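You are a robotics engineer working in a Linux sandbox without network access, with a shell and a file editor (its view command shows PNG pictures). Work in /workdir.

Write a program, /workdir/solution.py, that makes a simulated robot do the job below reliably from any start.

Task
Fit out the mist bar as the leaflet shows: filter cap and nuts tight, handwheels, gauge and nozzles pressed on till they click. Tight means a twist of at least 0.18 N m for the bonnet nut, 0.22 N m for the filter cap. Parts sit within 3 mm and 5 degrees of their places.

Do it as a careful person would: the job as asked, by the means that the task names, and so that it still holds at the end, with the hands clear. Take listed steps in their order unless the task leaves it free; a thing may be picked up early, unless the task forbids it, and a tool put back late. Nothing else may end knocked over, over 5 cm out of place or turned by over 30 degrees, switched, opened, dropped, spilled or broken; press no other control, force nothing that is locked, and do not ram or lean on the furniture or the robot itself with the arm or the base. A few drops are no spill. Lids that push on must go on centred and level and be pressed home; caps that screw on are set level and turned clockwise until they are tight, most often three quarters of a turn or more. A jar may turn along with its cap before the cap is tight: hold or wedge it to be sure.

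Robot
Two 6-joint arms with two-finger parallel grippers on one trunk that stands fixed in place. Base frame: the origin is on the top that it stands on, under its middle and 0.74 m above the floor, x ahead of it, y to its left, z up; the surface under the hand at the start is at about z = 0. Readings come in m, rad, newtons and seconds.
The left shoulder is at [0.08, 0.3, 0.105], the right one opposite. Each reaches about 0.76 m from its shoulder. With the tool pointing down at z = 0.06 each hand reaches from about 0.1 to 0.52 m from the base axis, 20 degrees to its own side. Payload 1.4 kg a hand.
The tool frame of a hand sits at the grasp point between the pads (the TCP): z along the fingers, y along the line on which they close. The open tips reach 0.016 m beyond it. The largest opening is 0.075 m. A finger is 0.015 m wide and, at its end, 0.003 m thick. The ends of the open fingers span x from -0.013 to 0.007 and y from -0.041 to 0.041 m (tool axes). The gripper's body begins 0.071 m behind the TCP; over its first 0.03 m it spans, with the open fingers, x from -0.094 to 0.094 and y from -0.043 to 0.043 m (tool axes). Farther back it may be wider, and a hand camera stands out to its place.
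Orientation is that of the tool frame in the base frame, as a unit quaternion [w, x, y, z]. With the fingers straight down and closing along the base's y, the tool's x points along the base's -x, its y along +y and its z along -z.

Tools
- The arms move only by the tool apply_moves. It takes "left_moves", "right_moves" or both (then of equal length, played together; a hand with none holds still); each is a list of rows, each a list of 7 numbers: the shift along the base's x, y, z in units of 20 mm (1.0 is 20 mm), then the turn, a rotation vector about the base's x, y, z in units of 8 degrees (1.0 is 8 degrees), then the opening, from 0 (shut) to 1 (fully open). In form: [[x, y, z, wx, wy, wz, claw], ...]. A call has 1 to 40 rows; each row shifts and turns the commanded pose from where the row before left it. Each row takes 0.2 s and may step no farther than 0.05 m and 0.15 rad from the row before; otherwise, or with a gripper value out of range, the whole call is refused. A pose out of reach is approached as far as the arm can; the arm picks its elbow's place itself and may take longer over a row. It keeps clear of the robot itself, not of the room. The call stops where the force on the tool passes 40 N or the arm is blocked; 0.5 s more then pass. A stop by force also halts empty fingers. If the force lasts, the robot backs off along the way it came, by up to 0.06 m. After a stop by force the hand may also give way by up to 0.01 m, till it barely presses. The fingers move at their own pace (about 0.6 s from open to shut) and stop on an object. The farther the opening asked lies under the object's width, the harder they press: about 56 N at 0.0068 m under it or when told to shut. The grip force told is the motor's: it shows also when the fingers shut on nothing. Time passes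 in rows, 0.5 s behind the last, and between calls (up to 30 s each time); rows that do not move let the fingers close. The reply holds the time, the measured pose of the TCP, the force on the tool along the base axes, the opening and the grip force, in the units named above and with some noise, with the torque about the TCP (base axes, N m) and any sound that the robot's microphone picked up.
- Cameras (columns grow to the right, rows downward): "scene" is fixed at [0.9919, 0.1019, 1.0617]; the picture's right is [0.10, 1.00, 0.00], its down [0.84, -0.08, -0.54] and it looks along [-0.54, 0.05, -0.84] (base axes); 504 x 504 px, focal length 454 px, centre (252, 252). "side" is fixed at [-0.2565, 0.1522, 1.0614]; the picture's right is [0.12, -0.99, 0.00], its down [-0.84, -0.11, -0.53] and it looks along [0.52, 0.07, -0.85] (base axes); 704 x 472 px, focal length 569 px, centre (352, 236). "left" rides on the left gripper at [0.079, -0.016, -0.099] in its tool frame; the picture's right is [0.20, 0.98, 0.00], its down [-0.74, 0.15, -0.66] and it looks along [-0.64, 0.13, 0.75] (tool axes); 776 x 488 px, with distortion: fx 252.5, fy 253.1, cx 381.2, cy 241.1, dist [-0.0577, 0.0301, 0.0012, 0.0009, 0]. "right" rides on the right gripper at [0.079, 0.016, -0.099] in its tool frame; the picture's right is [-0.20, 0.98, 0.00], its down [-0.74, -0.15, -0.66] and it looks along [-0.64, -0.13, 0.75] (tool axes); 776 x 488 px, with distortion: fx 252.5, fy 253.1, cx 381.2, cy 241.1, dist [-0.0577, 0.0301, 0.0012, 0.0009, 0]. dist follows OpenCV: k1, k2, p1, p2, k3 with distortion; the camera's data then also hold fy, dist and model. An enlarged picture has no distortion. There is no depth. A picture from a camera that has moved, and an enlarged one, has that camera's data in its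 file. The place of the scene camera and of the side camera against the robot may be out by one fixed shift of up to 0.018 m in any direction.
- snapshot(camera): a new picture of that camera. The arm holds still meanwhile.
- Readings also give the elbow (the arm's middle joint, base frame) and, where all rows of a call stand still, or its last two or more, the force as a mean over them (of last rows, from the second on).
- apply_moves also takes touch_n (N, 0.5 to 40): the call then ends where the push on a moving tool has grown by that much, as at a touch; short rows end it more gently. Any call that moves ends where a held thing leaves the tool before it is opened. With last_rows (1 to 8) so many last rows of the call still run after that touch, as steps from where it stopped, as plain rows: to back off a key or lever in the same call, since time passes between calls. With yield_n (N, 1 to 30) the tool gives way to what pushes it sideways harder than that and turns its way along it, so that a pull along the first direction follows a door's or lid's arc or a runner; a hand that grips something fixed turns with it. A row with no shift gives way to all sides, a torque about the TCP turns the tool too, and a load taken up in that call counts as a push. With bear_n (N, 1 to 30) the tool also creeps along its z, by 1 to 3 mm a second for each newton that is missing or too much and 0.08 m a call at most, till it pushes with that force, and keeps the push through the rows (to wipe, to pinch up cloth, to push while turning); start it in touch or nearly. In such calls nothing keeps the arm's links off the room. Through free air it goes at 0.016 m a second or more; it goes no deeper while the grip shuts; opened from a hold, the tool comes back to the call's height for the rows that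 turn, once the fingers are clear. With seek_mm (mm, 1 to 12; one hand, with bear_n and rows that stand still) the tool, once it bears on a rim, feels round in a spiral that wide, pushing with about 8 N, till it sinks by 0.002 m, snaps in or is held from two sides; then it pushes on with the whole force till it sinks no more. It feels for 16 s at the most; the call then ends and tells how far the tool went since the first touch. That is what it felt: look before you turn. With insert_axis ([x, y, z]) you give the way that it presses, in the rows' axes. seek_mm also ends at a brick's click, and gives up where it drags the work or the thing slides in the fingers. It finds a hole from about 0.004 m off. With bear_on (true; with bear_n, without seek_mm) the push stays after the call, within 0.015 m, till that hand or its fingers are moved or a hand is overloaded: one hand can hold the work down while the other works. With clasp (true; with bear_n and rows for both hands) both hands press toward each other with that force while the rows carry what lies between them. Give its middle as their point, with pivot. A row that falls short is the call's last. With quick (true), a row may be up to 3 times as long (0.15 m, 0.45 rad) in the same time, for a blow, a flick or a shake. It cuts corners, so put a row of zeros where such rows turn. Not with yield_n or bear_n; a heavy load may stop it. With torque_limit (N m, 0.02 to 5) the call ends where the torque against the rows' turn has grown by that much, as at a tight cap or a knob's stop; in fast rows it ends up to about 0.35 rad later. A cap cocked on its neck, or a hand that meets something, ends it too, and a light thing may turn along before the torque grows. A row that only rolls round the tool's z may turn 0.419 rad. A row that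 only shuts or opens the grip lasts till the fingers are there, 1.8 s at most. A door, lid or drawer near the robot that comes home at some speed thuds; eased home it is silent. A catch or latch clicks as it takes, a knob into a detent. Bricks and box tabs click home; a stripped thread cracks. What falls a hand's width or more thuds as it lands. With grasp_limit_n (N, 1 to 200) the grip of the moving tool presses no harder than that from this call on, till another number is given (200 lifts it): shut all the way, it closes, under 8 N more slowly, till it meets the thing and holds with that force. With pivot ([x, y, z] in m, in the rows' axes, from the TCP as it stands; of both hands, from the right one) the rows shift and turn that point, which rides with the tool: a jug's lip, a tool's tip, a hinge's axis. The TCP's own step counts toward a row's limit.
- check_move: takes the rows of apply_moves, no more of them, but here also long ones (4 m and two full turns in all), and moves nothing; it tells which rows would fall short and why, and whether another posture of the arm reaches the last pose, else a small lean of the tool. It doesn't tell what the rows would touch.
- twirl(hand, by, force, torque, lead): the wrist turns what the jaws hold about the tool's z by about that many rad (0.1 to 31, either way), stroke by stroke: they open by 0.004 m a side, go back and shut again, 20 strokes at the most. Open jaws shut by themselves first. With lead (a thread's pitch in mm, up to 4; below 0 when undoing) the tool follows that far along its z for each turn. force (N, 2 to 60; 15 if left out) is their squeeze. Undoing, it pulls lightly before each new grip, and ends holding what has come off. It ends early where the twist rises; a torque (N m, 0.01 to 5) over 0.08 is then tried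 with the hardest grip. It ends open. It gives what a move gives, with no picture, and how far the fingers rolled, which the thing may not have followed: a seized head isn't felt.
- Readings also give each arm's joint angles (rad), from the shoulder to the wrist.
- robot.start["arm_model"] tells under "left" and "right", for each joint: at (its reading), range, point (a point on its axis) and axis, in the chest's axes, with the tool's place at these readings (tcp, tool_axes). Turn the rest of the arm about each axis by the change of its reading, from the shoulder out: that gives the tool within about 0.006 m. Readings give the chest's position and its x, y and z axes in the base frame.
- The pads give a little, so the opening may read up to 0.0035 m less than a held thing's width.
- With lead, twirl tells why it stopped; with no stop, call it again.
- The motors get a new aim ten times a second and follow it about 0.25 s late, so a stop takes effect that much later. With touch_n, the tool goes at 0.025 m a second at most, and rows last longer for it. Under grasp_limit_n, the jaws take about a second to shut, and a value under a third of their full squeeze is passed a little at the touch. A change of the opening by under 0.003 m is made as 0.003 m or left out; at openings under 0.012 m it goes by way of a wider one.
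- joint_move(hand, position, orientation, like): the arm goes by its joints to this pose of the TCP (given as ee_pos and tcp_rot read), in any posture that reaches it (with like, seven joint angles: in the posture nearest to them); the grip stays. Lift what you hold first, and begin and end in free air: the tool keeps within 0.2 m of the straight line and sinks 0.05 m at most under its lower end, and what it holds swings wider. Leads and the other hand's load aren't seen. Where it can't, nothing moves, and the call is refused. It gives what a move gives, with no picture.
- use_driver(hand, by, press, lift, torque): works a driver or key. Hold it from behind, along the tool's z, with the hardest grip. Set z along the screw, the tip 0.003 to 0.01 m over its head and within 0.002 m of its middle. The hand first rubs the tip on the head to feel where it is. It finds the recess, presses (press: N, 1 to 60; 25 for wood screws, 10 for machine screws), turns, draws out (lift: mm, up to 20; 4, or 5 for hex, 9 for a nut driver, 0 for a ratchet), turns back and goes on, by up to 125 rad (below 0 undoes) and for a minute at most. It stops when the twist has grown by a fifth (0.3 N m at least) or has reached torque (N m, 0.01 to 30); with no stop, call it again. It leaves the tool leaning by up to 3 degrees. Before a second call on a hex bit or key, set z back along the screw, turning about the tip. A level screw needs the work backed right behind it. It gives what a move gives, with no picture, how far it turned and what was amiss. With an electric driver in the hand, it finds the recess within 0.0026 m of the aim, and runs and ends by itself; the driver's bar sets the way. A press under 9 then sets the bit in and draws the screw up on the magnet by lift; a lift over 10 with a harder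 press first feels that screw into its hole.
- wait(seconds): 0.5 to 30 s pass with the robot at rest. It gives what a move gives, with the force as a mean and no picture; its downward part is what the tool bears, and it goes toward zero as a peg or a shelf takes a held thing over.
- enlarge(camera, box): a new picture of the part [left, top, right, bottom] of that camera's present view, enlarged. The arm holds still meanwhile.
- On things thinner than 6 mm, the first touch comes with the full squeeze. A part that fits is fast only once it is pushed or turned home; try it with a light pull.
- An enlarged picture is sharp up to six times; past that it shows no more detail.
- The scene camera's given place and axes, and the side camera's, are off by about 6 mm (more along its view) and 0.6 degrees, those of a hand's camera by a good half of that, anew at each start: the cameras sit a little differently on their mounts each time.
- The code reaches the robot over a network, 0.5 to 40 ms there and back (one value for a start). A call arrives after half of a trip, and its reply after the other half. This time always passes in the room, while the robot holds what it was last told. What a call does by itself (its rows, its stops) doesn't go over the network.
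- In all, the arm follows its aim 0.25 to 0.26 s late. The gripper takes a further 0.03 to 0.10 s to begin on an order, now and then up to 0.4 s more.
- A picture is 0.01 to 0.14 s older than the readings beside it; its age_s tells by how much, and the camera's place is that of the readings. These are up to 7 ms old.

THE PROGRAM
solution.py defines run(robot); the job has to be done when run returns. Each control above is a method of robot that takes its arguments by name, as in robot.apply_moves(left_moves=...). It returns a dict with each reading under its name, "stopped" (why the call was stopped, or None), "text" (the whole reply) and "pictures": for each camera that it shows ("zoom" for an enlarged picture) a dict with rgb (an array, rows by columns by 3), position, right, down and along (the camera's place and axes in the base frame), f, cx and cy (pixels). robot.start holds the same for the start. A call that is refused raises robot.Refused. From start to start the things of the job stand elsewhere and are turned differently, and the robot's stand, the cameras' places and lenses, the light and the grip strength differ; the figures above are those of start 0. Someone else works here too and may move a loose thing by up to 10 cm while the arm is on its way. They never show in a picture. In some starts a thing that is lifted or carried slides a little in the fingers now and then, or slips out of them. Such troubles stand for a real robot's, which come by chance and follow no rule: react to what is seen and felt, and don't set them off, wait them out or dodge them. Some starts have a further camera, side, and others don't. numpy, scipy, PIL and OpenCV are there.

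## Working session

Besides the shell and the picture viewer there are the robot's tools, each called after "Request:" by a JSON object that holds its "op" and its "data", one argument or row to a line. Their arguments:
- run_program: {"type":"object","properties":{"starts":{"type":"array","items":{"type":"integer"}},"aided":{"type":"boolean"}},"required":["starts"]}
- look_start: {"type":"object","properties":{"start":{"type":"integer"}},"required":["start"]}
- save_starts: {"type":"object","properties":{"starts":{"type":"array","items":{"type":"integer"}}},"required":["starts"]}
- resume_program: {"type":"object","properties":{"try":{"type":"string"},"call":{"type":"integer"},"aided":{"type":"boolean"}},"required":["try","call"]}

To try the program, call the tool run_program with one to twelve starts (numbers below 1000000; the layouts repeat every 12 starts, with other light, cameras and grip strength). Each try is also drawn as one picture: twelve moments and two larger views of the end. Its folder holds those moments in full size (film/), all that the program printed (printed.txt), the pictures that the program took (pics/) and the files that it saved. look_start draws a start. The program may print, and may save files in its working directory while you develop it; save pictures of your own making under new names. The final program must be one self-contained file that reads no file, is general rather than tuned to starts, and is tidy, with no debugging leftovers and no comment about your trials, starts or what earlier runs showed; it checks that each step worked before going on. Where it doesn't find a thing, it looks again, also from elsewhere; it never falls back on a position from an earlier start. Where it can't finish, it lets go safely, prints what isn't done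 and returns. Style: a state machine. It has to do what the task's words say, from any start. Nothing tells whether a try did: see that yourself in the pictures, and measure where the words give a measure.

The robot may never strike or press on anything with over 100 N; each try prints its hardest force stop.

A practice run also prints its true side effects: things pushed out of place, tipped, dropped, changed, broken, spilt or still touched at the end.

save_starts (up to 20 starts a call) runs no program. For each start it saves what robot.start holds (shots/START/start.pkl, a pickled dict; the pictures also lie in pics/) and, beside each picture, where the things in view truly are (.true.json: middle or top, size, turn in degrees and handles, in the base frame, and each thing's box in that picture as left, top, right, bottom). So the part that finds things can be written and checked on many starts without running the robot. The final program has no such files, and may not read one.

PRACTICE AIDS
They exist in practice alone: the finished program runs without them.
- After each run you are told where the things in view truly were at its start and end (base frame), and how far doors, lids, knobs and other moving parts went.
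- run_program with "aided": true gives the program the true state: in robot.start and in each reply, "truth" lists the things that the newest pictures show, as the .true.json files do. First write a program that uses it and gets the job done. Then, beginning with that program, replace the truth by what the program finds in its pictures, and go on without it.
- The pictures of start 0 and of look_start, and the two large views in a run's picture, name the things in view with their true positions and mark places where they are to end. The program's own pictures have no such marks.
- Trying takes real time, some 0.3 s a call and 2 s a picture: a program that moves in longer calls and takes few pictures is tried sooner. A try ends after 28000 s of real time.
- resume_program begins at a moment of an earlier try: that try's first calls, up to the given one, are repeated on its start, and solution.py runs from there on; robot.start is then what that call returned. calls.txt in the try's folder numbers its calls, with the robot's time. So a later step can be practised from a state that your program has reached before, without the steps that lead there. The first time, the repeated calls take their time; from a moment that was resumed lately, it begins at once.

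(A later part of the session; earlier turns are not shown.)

```bash
cd /workdir; cat src/j_grasp.py src/g_arm.py
```

```text
# ---------------------------------------------------------------- grasps

PAD = np.array([(6.5, 15.5), (-6.5, 15.5), (-29.6, -12.6), (6.5, -12.6)]) * MM
CORNER, TIP = np.array([6.5, 0, 15.5]) * MM, np.array([0, 0, 15.5]) * MM
SPINS = np.arange(36) * 10 * DEG
RISE = 0.035
RING_WALL, RING_MIDDLE, RING_OPENING = 4.6 * MM, 25.4 * MM, 8 * MM


class Grasps:
    """The ways to hold a kind: its pose in the tool, the width and the point at which it is pinched, the tool's
    tilt against its axis, and a cost."""

    def __init__(self, kind):
        found = self.by_wall() if kind is RING else self.by_side(kind)
        self.in_tool, self.width, self.pinch, self.tilt, self.cost = map(np.array, zip(*found))

    @staticmethod
    def by_wall():
        """The ring keeps round when its wall is pinched between the corners of the pads."""
        for tilt, side in itertools.product(np.r_[0:30:10, 30:76:3] * DEG, (1, -1)):
            rot = rot_y(math.pi + tilt)
            centre = CORNER + [0, side * RING_MIDDLE, 0] - rot @ [max(0.012 * (tilt - 45 * DEG), -6.5 * MM), 0, 0.5 * MM]
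            yield frame(rot, centre), RING_WALL, (0, -side * RING_MIDDLE, 3 * MM), tilt, min((tilt / DEG - 45) ** 2 / 100, 6)

    @staticmethod
    def by_side(kind):
        """Grasps across a round stretch; they cost more as the touch gets shorter."""
        own, edges = obstacles_of(Body(kind.solids, np.eye(4))), np.roll(PAD, -1, 0) - PAD
        for radius, low, high in kind.holds:
            wider = [drum for drum in own if drum.half[0] > radius + 1.5 * MM]
            heights = np.linspace(low + 2 * MM, high, 3 + int((high - low) / 0.012))
            for tilt, height, depth in itertools.product(np.arange(-180, 180, 7.5) * DEG, heights, (0.008, 0.011, 0.0125)):
                in_tool = frame(rot_y(math.pi + tilt), (0, 0, depth)) @ frame(None, (0, 0, -height))
                lines = carry(in_tool, [[(x, 0, z) for z in np.arange(low + 0.25 * MM, high, 0.5 * MM)] for x in (-2 * MM, 0, 2 * MM)])
                inward = (lines[..., None, 2] - PAD[:, 1]) * edges[:, 0] - (lines[..., None, 0] - PAD[:, 0]) * edges[:, 1]
                touch = (inward > 0).all(-1).sum(1).min() * 0.5 * MM
                hand = placed(inverse(in_tool), hand_balls("left", 2 * radius))
                if touch >= min(7 * MM, 0.7 * (high - low)) and clearance(hand, wider) > 2 * MM < clearance(hand[2 * len(FINGER_BALLS):], own):
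                    yield in_tool, 2 * radius, height * UP, tilt, 3 * (1 - min(touch / min(0.018, high - low), 1)) + 0.4 * (depth > 0.01) + 1.5 * (depth > 0.012)

    def only(self, in_tool):
        """The one grasp that the hand has on a part."""
        twin = copy.copy(self)
        twin.in_tool, twin.pinch, twin.tilt = in_tool[None], np.zeros((1, 3)), np.zeros(1)
        return twin

    def tools(self, skew):
        """The tool's pose against the part for each grasp and spin. With a skew the fingers come at a slant, and
        turn the part into line as they close."""
        pinch = frames(np.eye(3), self.pinch)
        slants = frames(turns(0, np.where(self.pinch[:, 1] > 0, -skew, skew)), np.zeros(3))
        return frames(turns(2, SPINS), np.zeros(3)) @ (pinch @ slants @ np.linalg.inv(self.in_tool @ pinch))[:, None]


grasps_of = functools.cache(Grasps)


def shortfall(value, least, enough):
    """A cost of 0 for a value that is enough, rising to 1 at the least, and endless below that."""
    return np.where(value < least, np.inf, (np.maximum(enough - value, 0) / (enough - least)) ** 2)


def levelled(pose):
    """The same pose of a turned part, spun so that its y is level."""
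    across = np.cross(UP, pose[:3, 2]) if abs(pose[2, 2]) < 0.95 else np.cross(pose[:3, 2], [1, 0, 0])
    return frame(np.c_[np.cross(unit(across), pose[:3, 2]), unit(across), pose[:3, 2]], pose[:3, 3])


def tool_costs(room, tools, opening, rise, wanted=True, touching=False, closing=0.0):
    """What it costs to bring the hand straight down to each of some poses: endless where it can't be done.
    Where the fingertips are meant to touch, only the rest of the hand has to be clear. A fingertip may stand
    on the table if it lifts off as the fingers close by so much."""
    costs, hand = np.full(tools.shape[:-2], np.inf), hand_balls(room.side, opening)
    index = np.nonzero((tools[..., 2, 2] < -0.1) & wanted)
    (low, inside), (high, above) = (solve_joints(room.side, frame(None, UP * by) @ tools[index]) for by in (0, rise))
    cost = 3 * shortfall(np.minimum(inside, above + 0.01), 0.03, 0.15)
    live = np.flatnonzero(np.isfinite(cost))
    tips = hand[:, 2] > -0.008
    heights = tools[index][live, 2, :3] @ hand[:, :3].T + tools[index][live, 2, 3:] - hand[:, 3]
    lowest = heights[:, tips].min(1) + touching
    cost[live] += 3 * (lowest < 0) + 1.5 * shortfall(lowest + np.abs(tools[index][live, 2, 1]) * np.broadcast_to(closing, costs.shape)[index][live] / 2, 0, 3 * MM)
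    cost[live] += 2 * shortfall(heights[:, ~tips].min(1), 2.5 * MM, 8 * MM)
    for joints in (low, high):
        live = np.flatnonzero(np.isfinite(cost))
        if len(live) and not touching:
            cost[live] += 4 * shortfall(clearance(placed(tool_pose(room.side, joints[live]), hand[tips]), room.things, 6 * MM), 0.5 * MM, 6 * MM)
        live = np.flatnonzero(np.isfinite(cost))
        if len(live):
            cost[live] += 4 * shortfall(clearance(arm_balls(room.side, joints[live], hand[~tips]), room.things, 0.012), 2.5 * MM, 0.012)
    live = np.flatnonzero(np.isfinite(cost))
    if len(live):
        cost[live] += 4 * shortfall(room.from_robot(low[live], hand[::3]), 0, 0.03)
    costs[index] = cost
    return costs


class Station:
    """A pose of a part at which an arm takes it or lets it go, and the cost of each grasp and spin there."""

    def __init__(self, room, kind, pose, spare, rise=RISE, wanted=None, skew=0.0):
        self.arm, self.grasps, self.pose, self.skew = room.arm, grasps_of(kind), levelled(pose), skew
        if room.arm.held:
            self.grasps = self.grasps.only(room.arm.held.in_tool)
        self.opening, self.rise = RING_OPENING if kind is RING else min(2 * kind.radius + spare, OPEN), rise
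        self.tools = self.pose @ self.grasps.tools(skew)
        self.closing = (self.opening - self.grasps.width[:len(self.tools), None]) * (abs(pose[2, 2]) < 0.7 and not room.arm.held)
        self.costs = tool_costs(room, self.tools, self.opening, rise, True if wanted is None else wanted[:, None], kind is RING, self.closing)
        self.costs += 6 * self.tools[..., 2, 1] ** 2

    @property
    def best(self):
        return self.costs.min(1)

    def tool(self, grasp):
        return self.tools[grasp, np.argmin(self.costs[grasp])]

    def allows(self, scene, thing, tool):
        """Tells whether the hand still has room to come down to a pose by a thing."""
        return np.isfinite(tool_costs(Room(scene, self.arm, [thing]), tool[None], self.opening, self.rise, touching=thing.kind is RING)[0])


def sight_costs(room, tools, seat):
    """What it costs that the hand's camera sees the post of a seat from low down, or past other things."""
    post = carry(room.scene.bar @ seat.pose, (min(seat.entry, 0.06) - 5 * MM - seat.home) * UP)
    way = (tools @ room.arm.camera_in_tool())[..., :3, 3] - post
    out = np.linalg.norm(way[..., :2], axis=-1)
    points = post + way[..., None, :] * np.minimum(np.arange(0.036, 0.12, 0.008) / out[..., None], 1)[..., None]
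    hidden = 0.5 - clearance(np.concatenate([points, np.zeros(points.shape[:-1] + (1,))], -1), room.things, 6 * MM) / 0.012
    return 4 * np.clip(hidden, 0, 1) + 4 * np.clip((45 * DEG - np.arctan2(way[..., 2], out)) / (25 * DEG), 0, 1) * (seat.kind is not RING)


def seat_station(room, seat, wanted=None):
    """The station at a seat. There the tool should stand steeply, see well, and for a thread have room to turn clockwise."""
    lowest = seat.entry + 2 * MM if seat.kind is RING else seat.home
    pose = shifted(room.scene.bar @ seat.pose, (lowest - seat.home) * UP)
    station = Station(room, seat.kind, pose, 0.012 if seat.fixing == "screw" else 0.008, seat.over - lowest + 0.012, wanted)
    station.costs += 2.5 * station.grasps.tilt[:, None] ** 2
    if seat.fixing == "screw":
        ahead = np.cumprod([np.roll(station.costs < 9, step, 1) for step in range(13)], 0)
        station.costs = station.costs + 5 * shortfall((ahead.sum(0) - 1) * SPINS[1], 25 * DEG, 120 * DEG)
    live = np.isfinite(station.costs)
    if live.any():
        station.costs[live] += sight_costs(room, frame(None, (seat.entry + 5 * MM - lowest) * UP) @ station.tools[live], seat)
    return station


class Move:
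    """A part, and the grasp with which one arm takes it from one station to another (a seat, or a place on the table)."""

    def __init__(self, thing, pick, put, seat=None):
        self.thing, self.arm, self.pick, self.put, self.seat = thing, pick.arm, pick, put, seat
        costs = pick.best + put.best + pick.grasps.cost
        for arm, tool in thing.failures:
            costs += 3 * (arm is self.arm) * np.exp(-np.linalg.norm(pick.tools[np.arange(len(costs)), pick.costs.argmin(1), :3, :3] - tool[:3, :3], axis=(1, 2)) ** 2 / 0.3)
        self.grasp = np.argmin(costs)
        self.cost = costs[self.grasp] + 3 * (thing.sightings == 0)


def pick_station(scene, arm, thing):
    """The station at which a part lies. The fingers open less widely where they are short of room, and come at a
    slant where the arm can't reach otherwise."""
    room, kind = Room(scene, arm, [thing]), thing.kind
    options = [Station(room, kind, thing.pose, 0.013)]
    if (options[0].best < 1).mean() < 0.2 and kind is not RING:
        options.append(Station(room, kind, thing.pose, 0.006))
        options[-1].costs += 2
    if min(option.best.min() for option in options) > 7 and kind is not RING and 0.45 < norm(thing.middle - shoulder(arm.side)) < 0.82:
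        for skew, sign in itertools.product((12, 24, 36, 48, 60) if kind.height > 3 * kind.radius else (12,), (DEG, -DEG)):
            options.append(Station(Room(scene, arm), kind, thing.pose, 0.016 + skew * 0.7 * MM, skew=skew * sign))
            options[-1].costs += 3 + skew / 12
    return min(options, key=lambda station: -np.exp(-station.best / 2).sum())


def free_places(scene, thing, rests, chance, count):
    """Poses in which a part could be laid on a clear, well seen bit of the table, the handiest first."""
    cells = carry(scene.bar, CELLS[scene.unseen < 0.3]) * [1, 1, 0]
    room = Room(scene, scene.arms[0], [thing])
    space = clearance(np.c_[cells + [0, 0, 0.015], np.zeros(len(cells))][:, None], room.things + room.robot + room.foot, 0.1) - thing.kind.reach
    out = np.array([np.linalg.norm(cells[:, :2] - shoulder(side)[:2], axis=1) for side in SIDES])
    handy = (space > 0.02) & (np.abs(out - 0.39).min(0) < 0.13) & (out.min(0) > 0.2) & (cells[:, 0] > 0.12)
    costs = 3 * shortfall(space, 0, 0.06) + 3 * np.linalg.norm(cells - thing.middle, axis=1) + chance.uniform(0, 1.5, len(cells))
    for index in itertools.islice(itertools.cycle(np.flatnonzero(handy)[np.argsort(costs[handy])][:count]), count):
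        rest = rests[chance.integers(len(rests))]
        yield frame(rot_z(chance.uniform(-math.pi, math.pi)), cells[index]) @ frame(None, -carry(rest, thing.kind.middle) * [1, 1, 0]) @ rest, costs[index] / 2


def handy_rests(thing):
    """The ways in which a part is laid down on its way: upright, as it usually rests or, to turn it over, on its side."""
    rests = thing.kind.rests
    return [rest for rest in rests if rest[2, 2] > 0.9 or rest is rests[0] or rest[2, 2] > -0.5 > thing.pose[2, 2]]


def plan_move(scene, seat, chance):
    """The best move that brings a part to a seat, or to a place from which that can be done."""
    on_it = [thing for thing in scene.all_of(seat.kind) if norm((thing.middle - (scene.bar @ seat.pose)[:3, 3])[:2]) < 0.03]
    puts = [seat_station(Room(scene, arm, on_it), seat) for arm in scene.arms]
    puts = [put for put in puts if np.isfinite(put.best).any()]
    picks = [(thing, pick_station(scene, arm, thing)) for thing in on_it or scene.all_of(seat.kind) for arm in scene.arms]
    picks = sorted(((thing, pick) for thing, pick in picks if np.isfinite(pick.best).any()), key=lambda pair: pair[1].best.min())
    moves = [Move(thing, pick, put, seat) for thing, pick in picks for put in puts if put.arm is pick.arm and not pick.skew]
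    for thing, pick in picks[:2]:
        for pose, cost in free_places(scene, thing, handy_rests(thing), chance, 40):
            if min((move.cost for move in moves), default=np.inf) < 11:
                break
            move = Move(thing, pick, Station(Room(scene, pick.arm, [thing]), thing.kind, pose, 0.01, wanted=np.isfinite(pick.best)))
            if np.isfinite(move.cost):
                laid = Thing(thing.kind, pose, 1)
                onward = [Move(laid, Station(Room(scene, put.arm, [thing]), thing.kind, pose, 0.013, wanted=np.isfinite(put.best)), put)
                          for put in puts]
                righting = thing.pose[2, 2] < -0.5 < pose[2, 2]
                move.cost += cost + 3 + min([later.cost for later in onward] + [30 if righting else np.inf])
                moves.append(move)
    best = min(moves, key=lambda move: move.cost, default=None)
    return best if best and np.isfinite(best.cost) else None


class Draw:
    """How the shut fingertips, laid flat on a part that is too far to grasp or on the rack that bears it, draw it nearer."""

    def __init__(self, scene, thing):
        self.thing, self.arm = thing, min(scene.arms, key=lambda arm: norm(thing.middle - shoulder(arm.side)))
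        self.rack = next((rack for rack in scene.all_of(SMALL_RACK) if norm(carry(rack.pose @ PEG.pose, PEG_STEP * UP) - thing.middle) < 0.015), None)
        inward = unit((shoulder(self.arm.side) - thing.middle) * [1, 1, 0])
        top = np.r_[thing.middle[:2], carry(thing.pose, thing.kind.skin.points)[:, 2].max()]
        if self.rack:
            self.force, self.way, tips = 6, inward * min(0.024, 0.044 - norm(self.rack.drawn)), [top - inward * out for out in (0.008, 0, -0.006)]
        elif thing.lying or thing.kind is RING:
            self.force, self.way, tips = 2, inward * 0.07, [top * [1, 1, 0.5] - inward * out for out in (0.02, 0.012, 0.004, -0.004, -0.012)]
        else:
            self.force, self.way, tips = 1, inward * 0.06, [top - inward * out for out in (0.002, -0.002)]
        heading = rot_z(math.atan2(-inward[1], -inward[0]))
        rots = [heading @ rot_y((90 + slope) * DEG) @ rot_z(roll * DEG) for slope in range(10, 48, 3) for roll in (-90, 90)]
        tools = np.array([[frame(rot, tip - rot @ TIP + 4 * MM * UP) for rot in rots] for tip in tips])
        room = Room(scene, self.arm, [thing])
        costs = sum(tool_costs(room, frame(None, self.way * part) @ tools, 0, 0.025, touching=True) for part in (0, 0.5, 1))
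        costs += 1.5 * np.arange(len(tips))[:, None] + 3 * (tools[..., 2, 2] + 0.45) ** 2
        self.tool, self.possible = tools.reshape(-1, 4, 4)[np.argmin(costs)], np.isfinite(costs).any() and self.way @ inward > 5 * MM


# ---------------------------------------------------------------- arms

VERBOSE = False  #D
OPEN = 0.075
FAST, SLOW = 0.04, 0.01
STIFFNESS = np.array([80.0, 80, 80, 10, 10, 10])
FRICTION, FRICTION_PER_LOAD = np.array([8, 5, 9, 10, 12, 11]) * MM, np.array([2, 2, 1.5, 7, 7, 7]) * MM
FLEX = np.array([1.1, 1.0, 3.0, 5.0]) * MM
PLAY = np.array([3.5, 1, 0.4, 1, 1, 1.6]) * MM


class Calibration:
    """A Kalman filter for the place of the bar, and for each arm's joint offsets, camera mount and give under load."""

    def __init__(self):
        self.state = np.r_[np.zeros(3), np.zeros(12), FLEX, np.zeros(12), FLEX]
        self.loosen()

    def loosen(self):
        arm = [0.01, 0.012, 0.02, 0.03, 0.03, 0.06] + [0.004] * 3 + [0.006] * 3 + [0.0004, 0.0005, 0.003, 0.003]
        self.doubt = np.diag(np.r_[0.02, 0.02, 0.06, arm, arm] ** 2)

    @staticmethod
    def span(side):
        return np.arange(16) + (3 if side == "left" else 19)

    def bar(self, state=None):
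        x, y, yaw = (self.state if state is None else state)[:3]
        return frame(rot_z(yaw), (x, y, 0))

    def slopes(self, pose_of):
        """How a pose, given as a function of the state, changes with it."""
        pose = pose_of(self.state)
        return np.array([step_between(pose, pose_of(self.state + step)) for step in np.eye(len(self.state)) * 1e-6]).T / 1e-6

    def learn(self, view, solids, seen, others, noise, guess=None):
        """Fits solids to a view; `seen` gives their pose as a function of the state. Returns the fit if it is sound."""
        pose, slopes = seen(self.state), self.slopes(seen)
        doubt = slopes @ self.doubt @ slopes.T + noise
        reach = np.clip(2.5 * math.sqrt(np.linalg.eigvalsh(doubt[:3, :3])[-1]), 2 * MM, 0.014)
        fit = Fit(view, Body(solids, pose), others, doubt, reach, guess(pose, reach) if guess else None)
        if fit.match < 0.45 or fit.points < 30:
            return None
        softening = np.linalg.inv(np.eye(6) + fit.knowledge @ noise)
        self.doubt = np.linalg.inv(np.linalg.inv(self.doubt) + slopes.T @ softening @ fit.knowledge @ slopes)
        self.doubt = (self.doubt + self.doubt.T) / 2
        self.state = self.state + self.doubt @ slopes.T @ softening @ fit.evidence
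        return fit


class Arm:
    """One arm. Poses and joint angles are the true ones as far as the calibration knows them; the aim that is
    sent to the motors leads them by each joint's sag, friction and play."""

    def __init__(self, robot, side, calibration):
        self.robot, self.side, self.calibration = robot, side, calibration
        self.lens = robot.start["pictures"][side]
        self.read, self.play = None, np.zeros(6)
        self.sag, self.stickiness, self.push, self.lead = np.zeros(6), np.ones(6), np.zeros(6), np.zeros(6)
        self.take(robot.start)
        self.aim, self.opening, self.adrift, self.heard = self.read.copy(), OPEN, False, ""
        self.mount = inverse(tool_pose(side, self.read)) @ picture_pose(self.lens)
        self.held = None

    def take(self, reply):
        """Keeps the readings of a reply."""
        side, sign = self.side, -SIDES[self.side]
        q = reply[side + "_joint angles"]
        rough = np.array([sign * q[0], q[1], q[3], q[4], sign * (q[5] - math.pi / 2), sign * q[6]])
        slopes = jacobian(side, rough)[:3]
        read = rough + slopes.T @ np.linalg.solve(slopes @ slopes.T + 0.12 ** 2 * np.eye(3), reply[side + "_ee_pos"] - tool_pose(side, rough)[:3, 3])
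        if self.read is not None:
            self.play = np.clip(self.play - (read - self.read), -PLAY, PLAY)
        self.read, self.gap = read, reply[side + "_finger_gap"]
        self.wrench = np.r_[reply[side + "_contact_force"], reply[side + "_torque"]]
        self.reply = reply

    def bias(self, torques, state=None):
        """How far the joints are beyond their readings when they bear these torques."""
        own = (self.calibration.state if state is None else state)[self.calibration.span(self.side)]
        return own[:6] + np.r_[0, own[12:], 0] * torques

    def true(self, reading, state=None):
        return reading + self.bias(gravity(self.side, reading), state)

    def load(self, joints, push):
        """The joint torques that make a push: a force, and its moment about the base's origin."""
        return jacobian(self.side, joints).T @ np.r_[push[:3], push[3:] - np.cross(tool_pose(self.side, joints)[:3, 3], push[:3])]

    @property
    def joints(self):
        return self.read + self.play + self.bias(gravity(self.side, self.read) - self.load(self.read, self.push))

    @property
    def pose(self):
        return tool_pose(self.side, self.joints)

    def camera_in_tool(self, state=None):
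        state = self.calibration.state if state is None else state
        return stepped(self.mount, state[self.calibration.span(self.side)[6:12]])

    def camera(self, reading, state=None):
        return tool_pose(self.side, self.true(reading, state)) @ self.camera_in_tool(state)

    def rows_to(self, aims):
        rows, last = [], self.aim
        for aim in aims:
            span = step_between(*tool_pose(self.side, np.array([last, aim])))
            count = 1 + int(max(norm(span[:3]) / 0.042, norm(span[3:]) / 0.13, np.abs(aim - last).max() / 0.2))
            poses = tool_pose(self.side, np.linspace(last, aim, count + 1))
            rows += [np.r_[step_between(a, b) / np.repeat([0.02, 8 * DEG], 3), self.opening / OPEN].tolist()
                     for a, b in zip(poses, poses[1:])]
            last = aim
        return rows

    def anchor(self):
        """After a call that was cut short the motors' aim is unknown: sets it to where the arm is."""
        if self.adrift:
            self.aim, self.adrift = self.read.copy(), False
            pose = tool_pose(self.side, self.aim)
            turn = np.roll(Rotation.from_matrix(pose[:3, :3]).as_quat(), 1)
            try:
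                self.take(self.robot.joint_move(hand=self.side, position=pose[:3, 3].tolist(), orientation=turn.tolist(),
                                                like=self.reply[self.side + "_joint angles"]))
            except self.robot.Refused:
                self.adrift = True

    def send(self, aims, opening=None, **options):
        """Plays aims (joint angles as read) as rows. Tells whether all of them were played."""
        self.anchor()
        self.opening = self.opening if opening is None else float(np.clip(opening, 0, OPEN))
        rows, self.aim = self.rows_to(aims), aims[-1]
        for first in range(0, len(rows), 40):
            reply = self.robot.apply_moves(**{self.side + "_moves": rows[first:first + 40]}, **options)
            self.take(reply)
            self.heard += " ".join(line for line in reply["text"].splitlines() if "heard" in line)
            if reply["stopped"] or "out of reach" in reply["text"]:
                note('cut short:', reply['stopped'], [l for l in reply['text'].splitlines() if 'reach' in l])  #D
                self.aim, self.adrift, self.push = self.read.copy(), True, np.zeros(6)
                return False
        return True

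    def reaches(self, path):
        """Asks the robot whether it would follow a path of joint angles without meeting itself."""
        self.anchor()
        rows = self.rows_to([joints - self.bias(gravity(self.side, joints)) for joints in path])
        return "every row is in reach" in self.robot.check_move(**{self.side + "_moves": rows[:40]})["text"]

    def follow(self, *legs, rest=2, free=True, push=(0,) * 6, **options):
        """Goes along legs, each a path of joint angles and its pace in metres a row, while its push (a force, and
        its moment about the base's origin) changes to the one given. In free air it learns the joints' friction."""
        self.anchor()
        goals, push = [self.joints], np.array(push, float)
        for path, pace in legs:
            goals += list(eased(self.side, np.r_[goals[-1:], np.atleast_2d(path)], pace))
        ramp = 1 + int(norm(push[:3] - self.push[:3]) / 3)
        goals += goals[-1:] * max(ramp + 1 - len(goals), 0)
        aims, last, turned, way, slack = [], goals[0], goals[0], np.zeros(6), -self.play
        for row, goal in enumerate(goals[1:], 1):
            moved = np.abs(goal - last) > 1.5 * MM
            turned = np.where(moved & (np.sign(goal - last) != way), last, turned)
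            way, last = np.where(moved, np.sign(goal - last), way), np.where(moved, goal, last)
            slack = np.where(way == 0, slack, way * PLAY)
            load = self.load(goal, self.push + (push - self.push) * min(row / ramp, 1))
            borne = gravity(self.side, goal) - load
            friction = FRICTION + FRICTION_PER_LOAD * np.abs(borne)
            self.lead = way * friction * self.stickiness
            aims.append(np.clip(goal - self.bias(borne) + self.sag + slack + self.lead + load / STIFFNESS, LOWEST - 0.07, HIGHEST + 0.07))
        self.push = push
        played = self.send(aims + aims[-1:] * rest + [aims[-1] - self.lead], **options)
        short = (goals[-1] - self.joints) * (np.abs(goals[-1] - turned) > 12 * MM) * np.abs(way)
        note('   short', short * 1e3, 'way', way.astype(int), 'free' if free else '') if VERBOSE else 0  #D
        if played and free and goals[-1][2] > 1.1:
            short = np.clip(short, -8 * MM, 8 * MM)
            self.sag = np.clip(self.sag + 0.15 * short, -0.01, 0.01)
            self.stickiness = np.clip(self.stickiness + 0.15 * way * short / friction, 0.5, 1.8)
        return played

    def exerted(self):
        """The force and the torque (about the TCP) that the joints' springs put on the tool."""
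        return np.linalg.lstsq(jacobian(self.side, self.joints).T, STIFFNESS * (self.aim - self.read - self.sag), rcond=1e-3)[0]

    def dip(self, point, depth):
        """Lowers a point of the tool by the shoulder joint alone; the others stick and keep it on its way."""
        return self.follow((self.joints + np.eye(6)[1] * depth / -self.slopes(point)[2, 1], 0.004), free=False)

    def slopes(self, point):
        """How a point of the tool moves with each joint."""
        slopes = jacobian(self.side, self.joints)
        return slopes[:3] + np.cross(slopes[3:].T, self.pose[:3, :3] @ point).T

    def line_to(self, pose, start=None):
        """The joint angles along a straight line to a pose of the tool."""
        start = self.pose if start is None else start
        span = step_between(start, pose)
        count = 1 + int(max(norm(span[:3]) / 0.004, norm(span[3:]) / 0.04))
        return solve_joints(self.side, np.array([stepped(start, span * (i + 1) / count) for i in range(count)]))[0]

    def go(self, pose, pace=0.015, **options):
        return self.follow((self.line_to(pose), pace), **options)

    def unswung(self, pose, point):
        """A pose, leaned a little about a point of the tool where that spares a move of the base joint, which has much play."""
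        swing, wrist, pivot = self.joints[0], carry(pose, -TCP), carry(pose, point)
        sideways = np.array([-math.sin(swing), math.cos(swing), 0])
        axis = np.cross(wrist - pivot, sideways)
        lean = -axis * ((wrist - shoulder(self.side)) @ sideways) / (axis @ axis)
        return frame(rot_vec(lean), pivot) @ shifted(pose, -pivot) if norm(lean) < 1.3 * DEG else pose

    def nudge(self, point, goal, within):
        """Turns the wrist, which moves more finely than the arm, till a dip would take a point of the tool to a goal."""
        misses = [np.inf] * 2
        for _ in range(6):
            slopes, miss = self.slopes(point), goal - carry(self.pose, point)
            turn = np.linalg.solve(slopes[:, [1, 3, 4]].T @ slopes[:, [1, 3, 4]] + 0.01 ** 2 * np.eye(3), slopes[:, [1, 3, 4]].T @ miss)[1:]
            misses.append(norm((miss - slopes[:, 1] * miss[2] / slopes[2, 1])[:2]))
            if misses[-1] < within or misses[-1] > 0.9 * misses[-3] > 2 * within:
                break
            if not self.follow((self.joints + np.r_[0, 0, 0, np.clip(turn, -0.03, 0.03), 0], FAST)):
                break
        return misses[-1] < within

    def grip(self, opening, **options):
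        """Works the fingers while the arm stands still."""
        self.anchor()
        self.send([self.aim] * 3, opening, **options)

    def look(self, points=None, margin=0.01, closest=6):
        """A picture from the hand, enlarged on some points (`closest` times at most) if any are given."""
        height, width = self.lens["rgb"].shape[:2]
        reading = self.read + self.play
        pose = self.camera(reading)
        low, high = np.zeros(2), np.array([width, height], float)
        if points is not None:
            local = carry(inverse(pose), np.atleast_2d(points))
            depth = np.maximum(local[:, 2:], 0.03)
            slope = np.clip(local[:, :2] / depth, -1.5, 1.5)
            square = (slope ** 2).sum(1, keepdims=True)
            k1, k2 = self.lens["dist"][:2]
            pixels = slope * (1 + k1 * square + k2 * square ** 2) * self.lens["f"] + [self.lens["cx"], self.lens["cy"]]
            rim = margin / depth * self.lens["f"]
            first, last = (pixels - rim).min(0), (pixels + rim).max(0)
            half = high / 2 * np.clip(((last - first) / high).max(), 1 / closest, 1)
            middle = np.clip((first + last) / 2, half, high - half)
            low, high = np.maximum(middle - half, 0), np.minimum(middle + half, high)
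        reply = self.robot.enlarge(camera=self.side, box=[*map(float, low), *map(float, high)])
        view = View(reply["pictures"]["zoom"], pose)
        view.arm, view.reading, view.gap, view.zoom = self, reading, self.gap, width / (high - low)[0]
        return view


def pushing(point, force, twist=0.0):
    """A downward push at a point, with a clockwise twist."""
    return -np.r_[force * UP, np.cross(point, force * UP) + twist * UP]


def eased(side, path, pace):
    """The rows that lead along a path of joint angles, beginning and ending gently."""
    travel = np.linalg.norm(np.diff(tool_pose(side, path)[:, :3, 3], axis=0), axis=1)
    along = np.r_[0, np.cumsum(np.maximum(travel, 0.3 * np.linalg.norm(np.diff(path, axis=0), axis=1)) + 1e-9)]
    count = math.ceil(along[-1] / pace) + 2 * (along[-1] > pace)
    steps = np.minimum(np.minimum(np.arange(count) + 1, count - np.arange(count)), 3)
    return np.array([np.interp(np.cumsum(steps) / steps.sum() * along[-1], along, angles) for angles in path.T]).T


def picture_pose(picture):
    axes = np.c_[picture["right"], picture["down"], picture["along"]]
    return frame(Rotation.from_matrix(axes).as_matrix(), picture["position"])
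```

```bash
cd /workdir; cat src/c_models.py src/f_room.py src/i_plan.py src/e_kin.py
```

```text
# ---------------------------------------------------------------- the things of the job (sizes in mm)

class Kind:
    """A kind of loose thing: its shape, how many there are, the hue by which it is spotted and half the width of
    that spot, and the poses in which it rests on a level top."""

    def __init__(self, name, solids, count, hue, spot, rests, spacing):
        self.name, self.solids, self.count, self.rests = name, solids, count, rests
        self.hue, self.spot = HUES.index(hue), spot * MM
        self.skin = Skin(solids, spacing * MM)
        self.middle = (self.skin.points.min(0) + self.skin.points.max(0)) / 2
        self.reach = float(np.linalg.norm(self.skin.points - self.middle, axis=1).max())


class PartKind(Kind):
    """A turned part. `holds` are the round stretches (radius, from, to) by which it is gripped. Each of its `rests`, the
    usual one first, is the tilt of its axis and the height of its foot."""

    def __init__(self, name, outline, count, hue, spot, holds, rests):
        shape = Lathe(outline)
        self.radius, self.height = shape.rz.max(0)
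        self.holds = np.array(holds) * MM
        rests = [frame(rot_y(tilt * DEG), (0, 0, height * MM)) for tilt, height in rests]
        super().__init__(name, [shape], count, hue, spot, rests, 1.6 + self.radius / MM / 6)


def nozzle(colour):
    outline = [(0, 0, "black"), (3.9, 0), (4.9, 1), (4.9, 14.6), (7.9, 14.6), (7.9, 18.5), (5.8, 21.2), (5.8, 59.6, colour), (10, 59.6),
               (10, 72.8), (5, 79), (2.1, 79, "brass"), (2.1, 80.4), (0, 80.4)]
    return PartKind(colour + " nozzle", outline, 2, colour, 8, [(5.8, 22, 59), (10, 59.6, 72.8)], [(87.4, 7.3), (0, 0)])


SCREEN = PartKind("filter screen", [
    (0, 0, "yellow"), (15, 0), (15.4, 0.5), (15.4, 6.8), (14.6, 6.8, "mesh"), (14.6, 55.3, "yellow"), (15.4, 55.3), (15.4, 61.5),
    (15, 62), (11.3, 62, "brass bore"), (11.3, 55, "bore"), (11.3, 20), (0, 20)], 1, "yellow", 4, [(15.3, 0, 62)], [(0, 0), (90, 15.4)])
RING = PartKind("sealing ring", [
    (23.3, 0, "green side"), (27, 0), (27.5, 0.5), (27.5, 5.5, "green"), (27, 6), (23.3, 6, "green side"), (23.3, 0)],
    1, "green", 2.6, [], [(0, 0)])
CAP = PartKind("filter cap", [(22, 0, "black"), (27.2, 0), (27.2, 31.8, "black top"), (23.5, 35.3), (0, 35.3)],
               1, "dark", 22, [(27.2, 0, 31.8)], [(0, 0), (180, 35.3), (90, 27.2)])
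CARTRIDGE = PartKind("cartridge", [
    (0, 0, "steel"), (7, 0), (8, 1), (8, 6.3, "rubber"), (8, 8.2, "steel"), (8, 18.2, "rubber"), (8, 20.1, "steel"), (8, 25.6, "brass"),
    (11.3, 25.6), (11.3, 28.7), (5.9, 28.7), (5.9, 56.7), (4.6, 58), (0, 58)], 4, "yellow", 7, [(5.9, 29, 57), (8, 1, 25)], [(0, 0), (82.6, 7.9)])
NUT = PartKind("bonnet nut", [(13, 0, "black"), (18.1, 0), (18.1, 15, "black top"), (17.1, 16), (6.6, 16, "black"), (6.6, 12), (13, 12), (13, 0)],
               4, "dark", 10, [(18.1, 0, 15)], [(0, 0), (180, 16), (90, 18.1)])
WHEEL = PartKind("handwheel", [(6, 0, "red side"), (19, 0), (19, 12.7, "red"), (17.1, 15), (8, 15, "white"), (0, 15)],
                 4, "red", 7, [(19, 0, 12.7)], [(0, 0), (180, 15), (90, 19)])
GAUGE = PartKind("gauge", [
    (0, 0, "brass"), (3.8, 0), (4.8, 1), (4.8, 15.5), (7.9, 15.5), (7.9, 29.5, "chrome"), (20.8, 29.5), (20.8, 45.4, "grey"),
    (18.4, 46.8, "white"), (0, 46.8)], 1, "white", 9, [(20.8, 29.5, 45.4)], [(0, 0), (180, 46.8), (61, 4), (90, 20.8)])
BLUE, ORANGE = nozzle("blue"), nozzle("orange")

FILTER_AT, GAUGE_AT = (-135, 0), (-67, 0)
VALVES_AT = [(70 * i, 0) for i in range(4)]
NOZZLES_AT = [((70 * i, 66), kind) for i, kind in enumerate((BLUE, ORANGE, ORANGE, BLUE))]


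class Seat:
    """Where a part goes: its place on the bar, the heights of its foot at which it clears what stands there, enters
    and is home, and whether it is laid in, pressed or screwed."""

    def __init__(self, kind, at, over, entry, home, fixing):
        self.kind, self.pose, self.fixing = kind, at_mm(*at, home), fixing
        self.over, self.entry, self.home = over * MM, entry * MM, home * MM


STEPS = [[Seat(SCREEN, FILTER_AT, 85.7, 85.7, 40.2, "lay")], [Seat(RING, FILTER_AT, 102.5, 85.7, 66.2, "lay")],
         [Seat(CAP, FILTER_AT, 102.5, 85.7, 72, "screw")], [Seat(CARTRIDGE, at, 65.7, 65.7, 40.5, "lay") for at in VALVES_AT],
         [Seat(NUT, at, 98.7, 86.7, 57, "screw") for at in VALVES_AT], [Seat(WHEEL, at, 98.7, 98.7, 88.8, "press") for at in VALVES_AT],
         [Seat(GAUGE, GAUGE_AT, 55.7, 55.7, 40.5, "press")], [Seat(kind, at, 49.7, 49.7, 35.3, "press") for at, kind in NOZZLES_AT]]


def post(at, body, shoulder_z, neck, top, bore, depth, paint="grey"):
    inner = "bore" if paint == "grey" else paint + " bore"
    return Lathe([(0, 11.3, "grey"), (body, 11.3), (body, shoulder_z - 0.6), (body - 0.6, shoulder_z), (neck, shoulder_z + 0.01, paint),
                  (neck, top - 0.6), (neck - 0.6, top), (bore + 1.3, top), (bore, top - 1.3, inner), (bore, top - depth),
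                  (0, top - depth)], at_mm(*at))


BAR = [block((-179.5, 249.5), (-40, 94), (0, 11.3), "plate"), rod(11.3, (-135, 0, 23.8), (235, 0, 23.8), "grey"),
       post(FILTER_AT, 27.7, 66.2, 21.5, 85.7, 16.3, 45.5), post(GAUGE_AT, 12.7, 40.7, 11, 55.7, 5.3, 15.5, "brass"),
       *(post(at, 16.7, 52.2, 12.4, 65.7, 8.4, 25) for at in VALVES_AT),
       *(post(at, 11.7, 33.7, 11, 49.7, 5.3, 14.5, kind.name.split()[0]) for at, kind in NOZZLES_AT),
       *(rod(7.3, (x, 10, 22), (x, 66, 22), "grey") for x, _ in VALVES_AT)]
HOSE = [rod(9, a, b, "hose") for a, b in itertools.pairwise(
    [(-135, 20, 23.5), (-137, 65, 22), (-152, 100, 16), (-196, 155, 9), (-215, 220, 9), (-222, 340, 9)])]
WALL = [block((-900, 1000), (480, 560), (0, 900), "unknown"), block((-900, -765), (-900, 560), (0, 900), "unknown")]
BAR_SKIN = Skin(BAR, 14 * MM)
SHEET = Hull(list(itertools.product((-208, 208), (0, 4), (0, 298))), "paper", frame(rot_x(-30.2 * DEG), (0, 0, 7 * MM)))
EASEL = [block((-205, 205), (10, 200), (-10, 100), "unknown")]
LEAFLET = Kind("leaflet", [SHEET], 1, "white", 25, [np.eye(4)], 18)
BIG_RACK = Kind("big rack", [block((-94, 94), (-55, 55), (0, 24), "wood")], 1, "wood", 22, [np.eye(4)], 9)
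PEG = Lathe([(0, 20, "wood side"), (25, 20), (25, 28), (18.8, 28), (18.8, 33, "wood"), (17.8, 34), (0, 34)], at_mm(30, 0))
SMALL_RACK = Kind("ring rack", [block((-70, 70), (-31, 31), (0, 20), "wood"), PEG], 1, "wood", 18, [np.eye(4)], 7)
RACKS, PEG_STEP = (BIG_RACK, SMALL_RACK), 28 * MM
FIXTURES = (LEAFLET, *RACKS)
PARTS = (WHEEL, BLUE, ORANGE, SCREEN, CARTRIDGE, GAUGE, RING, CAP, NUT)

STAND = [rod(54, (0, 0, 0), (0, 0, 60), "unknown"), rod(40, (0, 0, 60), (0, 0, 110), "unknown"), rod(22, (0, 0, 110), (0, 0, 1000), "unknown")]
ARM_FOOT = [block((-37, 37), (-101, 101), (0, 20), "unknown"), rod(40, (0, 0, 20), (0, 0, 105), "unknown")]
LIMBS = ((1, [rod(46, (0, 0, -35), (0, 0, 300), "unknown")]), (2, [rod(42, (-55, 0, -20), (-60, 0, 280), "unknown")]))
WRIST = [rod(60, (-35, 0, -260), (-35, 0, -70), "unknown"), rod(18, (0, 0, -115), (100, 0, -108), "unknown")]

FINGER_CUTS = ((14.2, 5.6, -6.5, -0.1, 2.9), (-12.6, 5.7, -29.6, 0.7, 7.7), (-56, 6.1, -66.9, 3.5, 25.6))
FINGERS = [(side, [(x, side * y, z) for z, front, back, inner, outer in FINGER_CUTS[k:k + 2] for x in (front, back) for y in (inner, outer)])
           for side in (1, -1) for k in (0, 1)]
PALM = [block((-97, 10), (-70, 70), (-95, -55), "unknown"), block((-97, 0), (-50, 50), (-150, -95), "unknown")]


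def fingers(gap):
    return [Hull(corners, "finger", frame(None, (0, side * gap / 2, 0))) for side, corners in FINGERS]


# ---------------------------------------------------------------- clearance

def balls_along(start, end, radius, last=None):
    """Balls (middle and radius, from mm) that fill a rod or a cone."""
    last = radius if last is None else last
    count = 1 + math.ceil(norm(np.subtract(end, start)) / max(0.55 * (radius + last), 3.5))
    return np.linspace([*start, radius], [*end, last], count) * MM


FINGER_BALLS = np.concatenate([
    balls_along((6.5, 1.5, 14.5), (6.5, 2.5, -5), 1.6, 2.6), balls_along((0, 1.5, 14.5), (-3, 2.5, -5), 1.6, 2.6),
    balls_along((-6.5, 1.5, 14.5), (-23, 2.5, -5), 1.6, 2.6), balls_along((5, 4, -10), (4, 6, -25), 4, 6),
    balls_along((-25, 4, -10), (-36, 6, -25), 4, 6), balls_along((-10, 4, -10), (-16, 6, -25), 4, 6),
    balls_along((2, 9, -35), (0, 15, -54), 9, 14), balls_along((-44, 8, -36), (-88, 8, -60), 8, 7),
    balls_along((-25, 15, -52), (-60, 15, -56), 14, 12), balls_along((6, 27, -60), (-88, 22, -61), 6)])
PALM_BALLS = np.concatenate([
    *(balls_along((x, -34, -80), (x, 34, -80), 14) for x in (-6, -32, -58, -81)),
    balls_along((-44, 0, -105), (-44, 0, -150), 31), balls_along((-80, 0, -100), (-80, 0, -106), 17)])
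CAMERA_BALLS = np.concatenate([balls_along((-5, 4, -119), (72, 15, -112), 7), [[0.086, 0.017, -0.108, 0.016]]])
ARM_BALLS = ((1, balls_along((0, 0, 60), (0, 0, 264), 42)), (2, balls_along((-55, 0, 30), (-60, 0, 245), 36)),
             (3, balls_along((0, 0, 0), (0, 0, 74), 40)))


def hand_balls(side, gap):
    finger = FINGER_BALLS + [0, gap / 2, 0, 0]
    return np.r_[finger, finger * [1, -1, 1, 1], PALM_BALLS, CAMERA_BALLS * [1, -SIDES[side], 1, 1]]


def part_balls(kind):
    """Balls that roughly fill a part."""
    balls = []
    for radius, low, high in kind.solids[0].drums:
        size = np.clip((high - low) / 2, 3 * MM, radius)
        turn = np.arange(10) * math.pi / 5 if radius - size > 1.5 * MM else np.zeros(1)
        for z in np.linspace(min(low + size, (low + high) / 2), max(high - size, (low + high) / 2), math.ceil((high - low) / size / 1.5)):
            out = (radius - size) * (len(turn) > 1)
            balls += [(out * math.cos(a), out * math.sin(a), z, radius - out) for a in turn]
    return np.array(balls)


def placed(poses, balls):
    """Balls carried to each of the poses."""
    middles = balls[:, :3] @ np.swapaxes(poses[..., :3, :3], -1, -2) + poses[..., None, :3, 3]
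    return np.concatenate([middles, np.broadcast_to(balls[:, 3:], middles.shape[:-1] + (1,))], -1)


def arm_balls(side, joints, tool_balls):
    poses = link_poses(side, joints)
    return np.concatenate([placed(poses[-1], tool_balls)] + [placed(poses[i], balls) for i, balls in ARM_BALLS], -2)


class Obstacle:
    """A box (three half sizes) or a drum about its z (radius and half height), with a margin for doubt."""

    def __init__(self, pose, half, margin=0.0):
        self.pose, self.half, self.margin = pose, np.array(half, float), margin
        self.extent = np.abs(pose[:3, :3]) @ self.half[[0, -2, -1]] + margin

    def distance(self, points):
        local = (points - self.pose[:3, 3]) @ self.pose[:3, :3]
        if len(self.half) == 2:
            local = np.c_[np.hypot(local[:, 0], local[:, 1]), local[:, 2]]
        over = np.abs(local) - self.half
        return np.linalg.norm(np.maximum(over, 0), axis=1) + np.minimum(over.max(1), 0) - self.margin


def obstacles_of(body, margin=0.0):
    found = []
    for solid in body.solids:
        pose = body.pose @ solid.pose
        if isinstance(solid, Hull):
            found.append(Obstacle(pose @ frame(None, solid.middle), np.ptp(solid.corners, axis=0) / 2, margin))
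        else:
            found += [Obstacle(pose @ frame(None, (0, 0, (low + high) / 2)), (radius, (high - low) / 2), margin)
                      for radius, low, high in solid.drums]
    return found


def clearance(balls, obstacles, most=0.03):
    """The least distance between each set of balls and the obstacles, up to `most`."""
    flat = balls.reshape(-1, 4)
    least = np.full(len(flat), most)
    low, high = (flat[:, :3] - flat[:, 3:] - most).T.copy(), (flat[:, :3] + flat[:, 3:] + most).T.copy()
    lowest, highest = low.min(1), high.max(1)
    for obstacle in obstacles:
        a, b = obstacle.pose[:3, 3] - obstacle.extent, obstacle.pose[:3, 3] + obstacle.extent
        if (b < lowest).any() or (a > highest).any():
            continue
        near = np.flatnonzero((low[0] < b[0]) & (high[0] > a[0]) & (low[1] < b[1]) & (high[1] > a[1]) & (low[2] < b[2]))
        if len(near):
            least[near] = np.minimum(least[near], obstacle.distance(flat[near, :3]) - flat[near, 3])
    return least.reshape(balls.shape[:-1]).min(-1)


def height_over_table(balls):
    return (balls[..., 2] - balls[..., 3]).min(-1)


# ---------------------------------------------------------------- routes

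PARKED = np.array([0, -0.72, 1.85, 1.44, 0, 0])


class Room:
    """What one arm has to keep clear of."""

    def __init__(self, scene, arm, leave_out=()):
        self.scene, self.arm, self.side = scene, arm, arm.side
        other = scene.other(arm)
        links = link_poses(other.side, other.joints)
        robot = [Body(STAND, np.eye(4)), Body(ARM_FOOT, frame(None, shoulder(other.side) * [1, 1, 0])),
                 Body(PALM + WRIST + fingers(OPEN), links[-1])] + [Body(solids, links[i]) for i, solids in LIMBS]
        self.robot = [obstacle for body in robot for obstacle in obstacles_of(body, 3 * MM)]
        self.foot = obstacles_of(Body(ARM_FOOT, frame(None, shoulder(arm.side) * [1, 1, 0])), 3 * MM)
        bar = scene.bar
        self.things = obstacles_of(Body(BAR, bar)) + obstacles_of(Body(HOSE + WALL, bar), 3 * MM)
        for thing in scene.fitted:
            self.things += [] if thing in leave_out else obstacles_of(Body(thing.solids, bar @ thing.pose))
        for thing in scene.loose:
            self.things += [] if thing in leave_out else obstacles_of(thing, 0.6 * thing.blur + 2 * MM * (thing.kind is LEAFLET))
        if not scene.all_of(LEAFLET):
            self.things += obstacles_of(Body(LEAFLET.solids, bar @ at_mm(40, 150)), 0.04) + obstacles_of(Body(LEAFLET.solids, bar @ at_mm(40, 220)), 0.06)

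    def from_robot(self, joints, tool_balls):
        """The clearance between the hand and the rest of the robot."""
        links = link_poses(self.side, joints)
        hand = placed(links[-1], tool_balls)
        local = (hand[..., :3] - links[1][..., None, :3, 3]) @ links[1][..., :3, :3]
        local[..., 2] -= np.clip(local[..., 2], 0, 0.26)
        own = (np.linalg.norm(local, axis=-1) - hand[..., 3] - 0.05).min(-1)
        return np.minimum(own, np.minimum(clearance(hand, self.foot, 0.05), clearance(arm_balls(self.side, joints, tool_balls), self.robot, 0.05)))

    def clear(self, joints, tool_balls):
        """The clearance of each set of joint angles from things, and its height over the table."""
        balls = arm_balls(self.side, joints, tool_balls)
        return (np.minimum(clearance(balls, self.things), self.from_robot(joints, tool_balls)),
                height_over_table(balls[..., :len(tool_balls), :]) - self.scene.floor)

    def tool_balls(self):
        arm = self.arm
        balls = hand_balls(self.side, max(arm.gap, arm.opening))
        return np.r_[balls, placed(arm.held.in_tool, part_balls(arm.held.kind))] if arm.held else balls

    def route(self, start, goal):
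        """Joint angles to pass on a free way between two sets of them, or None."""
        balls, chance = self.tool_balls(), np.random.default_rng(0)
        ends = np.array([start, goal])
        spare, places = np.minimum(*self.clear(ends, balls)), tool_pose(self.side, ends)[:, :3, 3]

        def free(a, b):
            joints = np.linspace(a, b, 2 + int(np.abs(b - a) @ [40, 40, 35, 20, 15, 10]))
            away = np.linalg.norm(tool_pose(self.side, joints)[:, None, :3, 3] - places, axis=-1)
            needed = np.minimum((spare - 1.5 * MM + 0.15 * away).min(1), 0.022)
            return (np.minimum(joints - LOWEST, HIGHEST - joints) > -0.03).all() and (np.minimum(*self.clear(joints, balls)) > needed).all()

        if free(start, goal):
            return [goal]
        exits = [[], []]
        for attempt in range(70):
            for end, found, others in zip(ends, exits, exits[::-1]):
                via = end - [0, 0.12 * (attempt + 1), 0, 0, 0, 0] if attempt < 4 else (
                    end + (PARKED * [0, 1, 1, 1, 1, 1] + end * [1, 0, 0, 0, 0, 0] - end) * chance.uniform(0, 0.9)
                    + chance.normal(size=6) * [0.2, 0.15, 0.3, 0.2, 0.2, 0.3] - [0, 0.1, 0.15, 0, 0, 0])
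                via = np.clip(via, LOWEST + 0.03, HIGHEST - 0.03)
                if free(end, via):
                    found.append(via)
                    for across in [ends[int(found is exits[0])]] + others[-3:]:
                        if free(via, across):
                            path = [via, across] if found is exits[0] else [across, via]
                            return [q for q in path if q is not start and norm(q - start) > 1e-9 and norm(q - goal) > 1e-9] + [goal]
        return None

    def travel(self, goal, before=(), after=(), **options):
        """Takes the arm to joint angles by a free way, between other legs. Tells whether it got there."""
        arm = self.arm
        start = np.atleast_2d(before[-1][0])[-1] if before else arm.joints
        vias = self.route(start, goal)
        if vias is None:
            return False
        legs = [*before, *((via, FAST) for via in vias), *after]
        corners = np.array([arm.joints] + [np.atleast_2d(path)[-1] for path, _ in legs])
        dense = np.concatenate([np.linspace(a, b, 9)[1:] for a, b in zip(corners, corners[1:])])
        if self.from_robot(dense, self.tool_balls()).min() < 0.04 and not arm.reaches(dense):
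            return False
        return arm.follow(*legs, **options)

    def outlooks(self, chance, count=400):
        """Postures, high and clear of everything, from which the hand may look at the table."""
        joints = chance.uniform([-1.7, -0.6, 0.6, 0.6, -0.7, -1.9], [1.7, 1.0, 2.3, 1.45, 0.7, 1.9], (count, 6))
        joints = joints[tool_pose(self.side, joints)[:, 2, 2] < -0.45]
        beside, height = self.clear(joints, self.tool_balls())
        return joints[(beside > 0.028) & (height > 0.025) & (height + self.scene.floor > 0.1)]

    def camera_view(self, joints):
        return View(self.arm.lens, tool_pose(self.side, joints) @ self.arm.camera_in_tool())


# ---------------------------------------------------------------- the arm's build

SIDES = {"left": 1.0, "right": -1.0}
LINKS = np.array([[0.06, 0.3, 0.105], [0.02, 0, 0], [0, 0, 0.264], [-0.06, 0, 0.245], [0, 0, 0.0741], [0, 0, 0]])
AXES = (2, 1, 1, 1, 0, 2)
TCP = np.array([0.044, 0, 0.1661])
MASSES = (None, (1.47, (0, 0, 0.13)), (0.98, (-0.05, 0, 0.12)), (0.47, (0, 0, 0.05)), (0.4, (0, 0, 0)), (0.8, (0.009, 0, 0.066)))
LOWEST = np.array([-2.55, -1.5, 0.42, -1.49, -1.49, -2.0])
HIGHEST = np.array([2.55, 2.0, 3.0, 1.49, 1.49, 2.0])


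def turns(axis, angles):
    """Rotations about one of the three axes, for an array of angles."""
    angles = np.asarray(angles, float)
    rot = np.zeros(angles.shape + (3, 3))
    i, j = (axis + 1) % 3, (axis + 2) % 3
    rot[..., axis, axis] = 1
    rot[..., i, i] = rot[..., j, j] = np.cos(angles)
    rot[..., j, i] = np.sin(angles)
    rot[..., i, j] = -rot[..., j, i]
    return rot


def frames(rots, ats):
    poses = np.zeros(np.broadcast_shapes(np.shape(rots)[:-2], np.shape(ats)[:-1]) + (4, 4))
    poses[..., :3, :3], poses[..., :3, 3], poses[..., 3, 3] = rots, ats, 1
    return poses


def shoulder(side):
    return LINKS[0] * [1, SIDES[side], 1]


def link_poses(side, joints):
    """The poses of the six links and of the tool, for one set of joint angles or many."""
    poses = [frames(turns(2, joints[..., 0]), shoulder(side))]
    for i in range(1, 6):
        poses.append(poses[-1] @ frames(turns(AXES[i], joints[..., i]), LINKS[i]))
    return poses + [poses[-1] @ frame(None, TCP)]


def tool_pose(side, joints):
    return link_poses(side, joints)[-1]


def jacobian(side, joints):
    poses = link_poses(side, joints)
    axes = np.array([pose[:3, axis] for pose, axis in zip(poses, AXES)])
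    return np.c_[np.cross(axes, [poses[-1][:3, 3] - pose[:3, 3] for pose in poses[:6]]), axes].T


def gravity(side, joints):
    """The torque that the arm's own weight puts on each joint."""
    poses, torques, weight, moment = link_poses(side, joints), np.zeros(6), 0.0, np.zeros(3)
    for i in range(5, 0, -1):
        weight, moment = weight + 9.81 * MASSES[i][0], moment + 9.81 * MASSES[i][0] * carry(poses[i], MASSES[i][1])
        torques[i] = np.cross(UP, moment - weight * poses[i][:3, 3]) @ poses[i][:3, AXES[i]]
    return torques


def solve_joints(side, poses):
    """The joint angles for tool poses, and how far inside the joints' ranges they are (below 0: out of reach)."""
    rot = poses[..., :3, :3]
    wrist = poses[..., :3, 3] - rot @ TCP - shoulder(side)
    swing = np.arctan2(wrist[..., 1], wrist[..., 0])
    rest = turns(2, -swing) @ rot
    pitch = np.arctan2(rest[..., 0, 2], rest[..., 2, 2]) % (2 * math.pi)
    out = np.hypot(wrist[..., 0], wrist[..., 1]) - LINKS[1, 0] - LINKS[4, 2] * np.sin(pitch)
    up = wrist[..., 2] - LINKS[4, 2] * np.cos(pitch)
    upper, fore = LINKS[2, 2], norm(LINKS[3])
    cosine = (out * out + up * up - upper ** 2 - fore ** 2) / (2 * upper * fore)
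    bend = np.arccos(np.clip(cosine, -1, 1))
    lift = np.arctan2(out, up) - np.arctan2(fore * np.sin(bend), upper + fore * np.cos(bend))
    elbow = bend + math.atan2(-LINKS[3, 0], LINKS[3, 2])
    joints = np.stack([swing, lift, elbow, pitch - lift - elbow, np.arcsin(np.clip(-rest[..., 1, 2], -1, 1)),
                       np.arctan2(rest[..., 1, 0], rest[..., 1, 1])], -1)
    return joints, np.minimum(joints - LOWEST, HIGHEST - joints).min(-1) - np.maximum(np.abs(cosine) - 1, 0)
```

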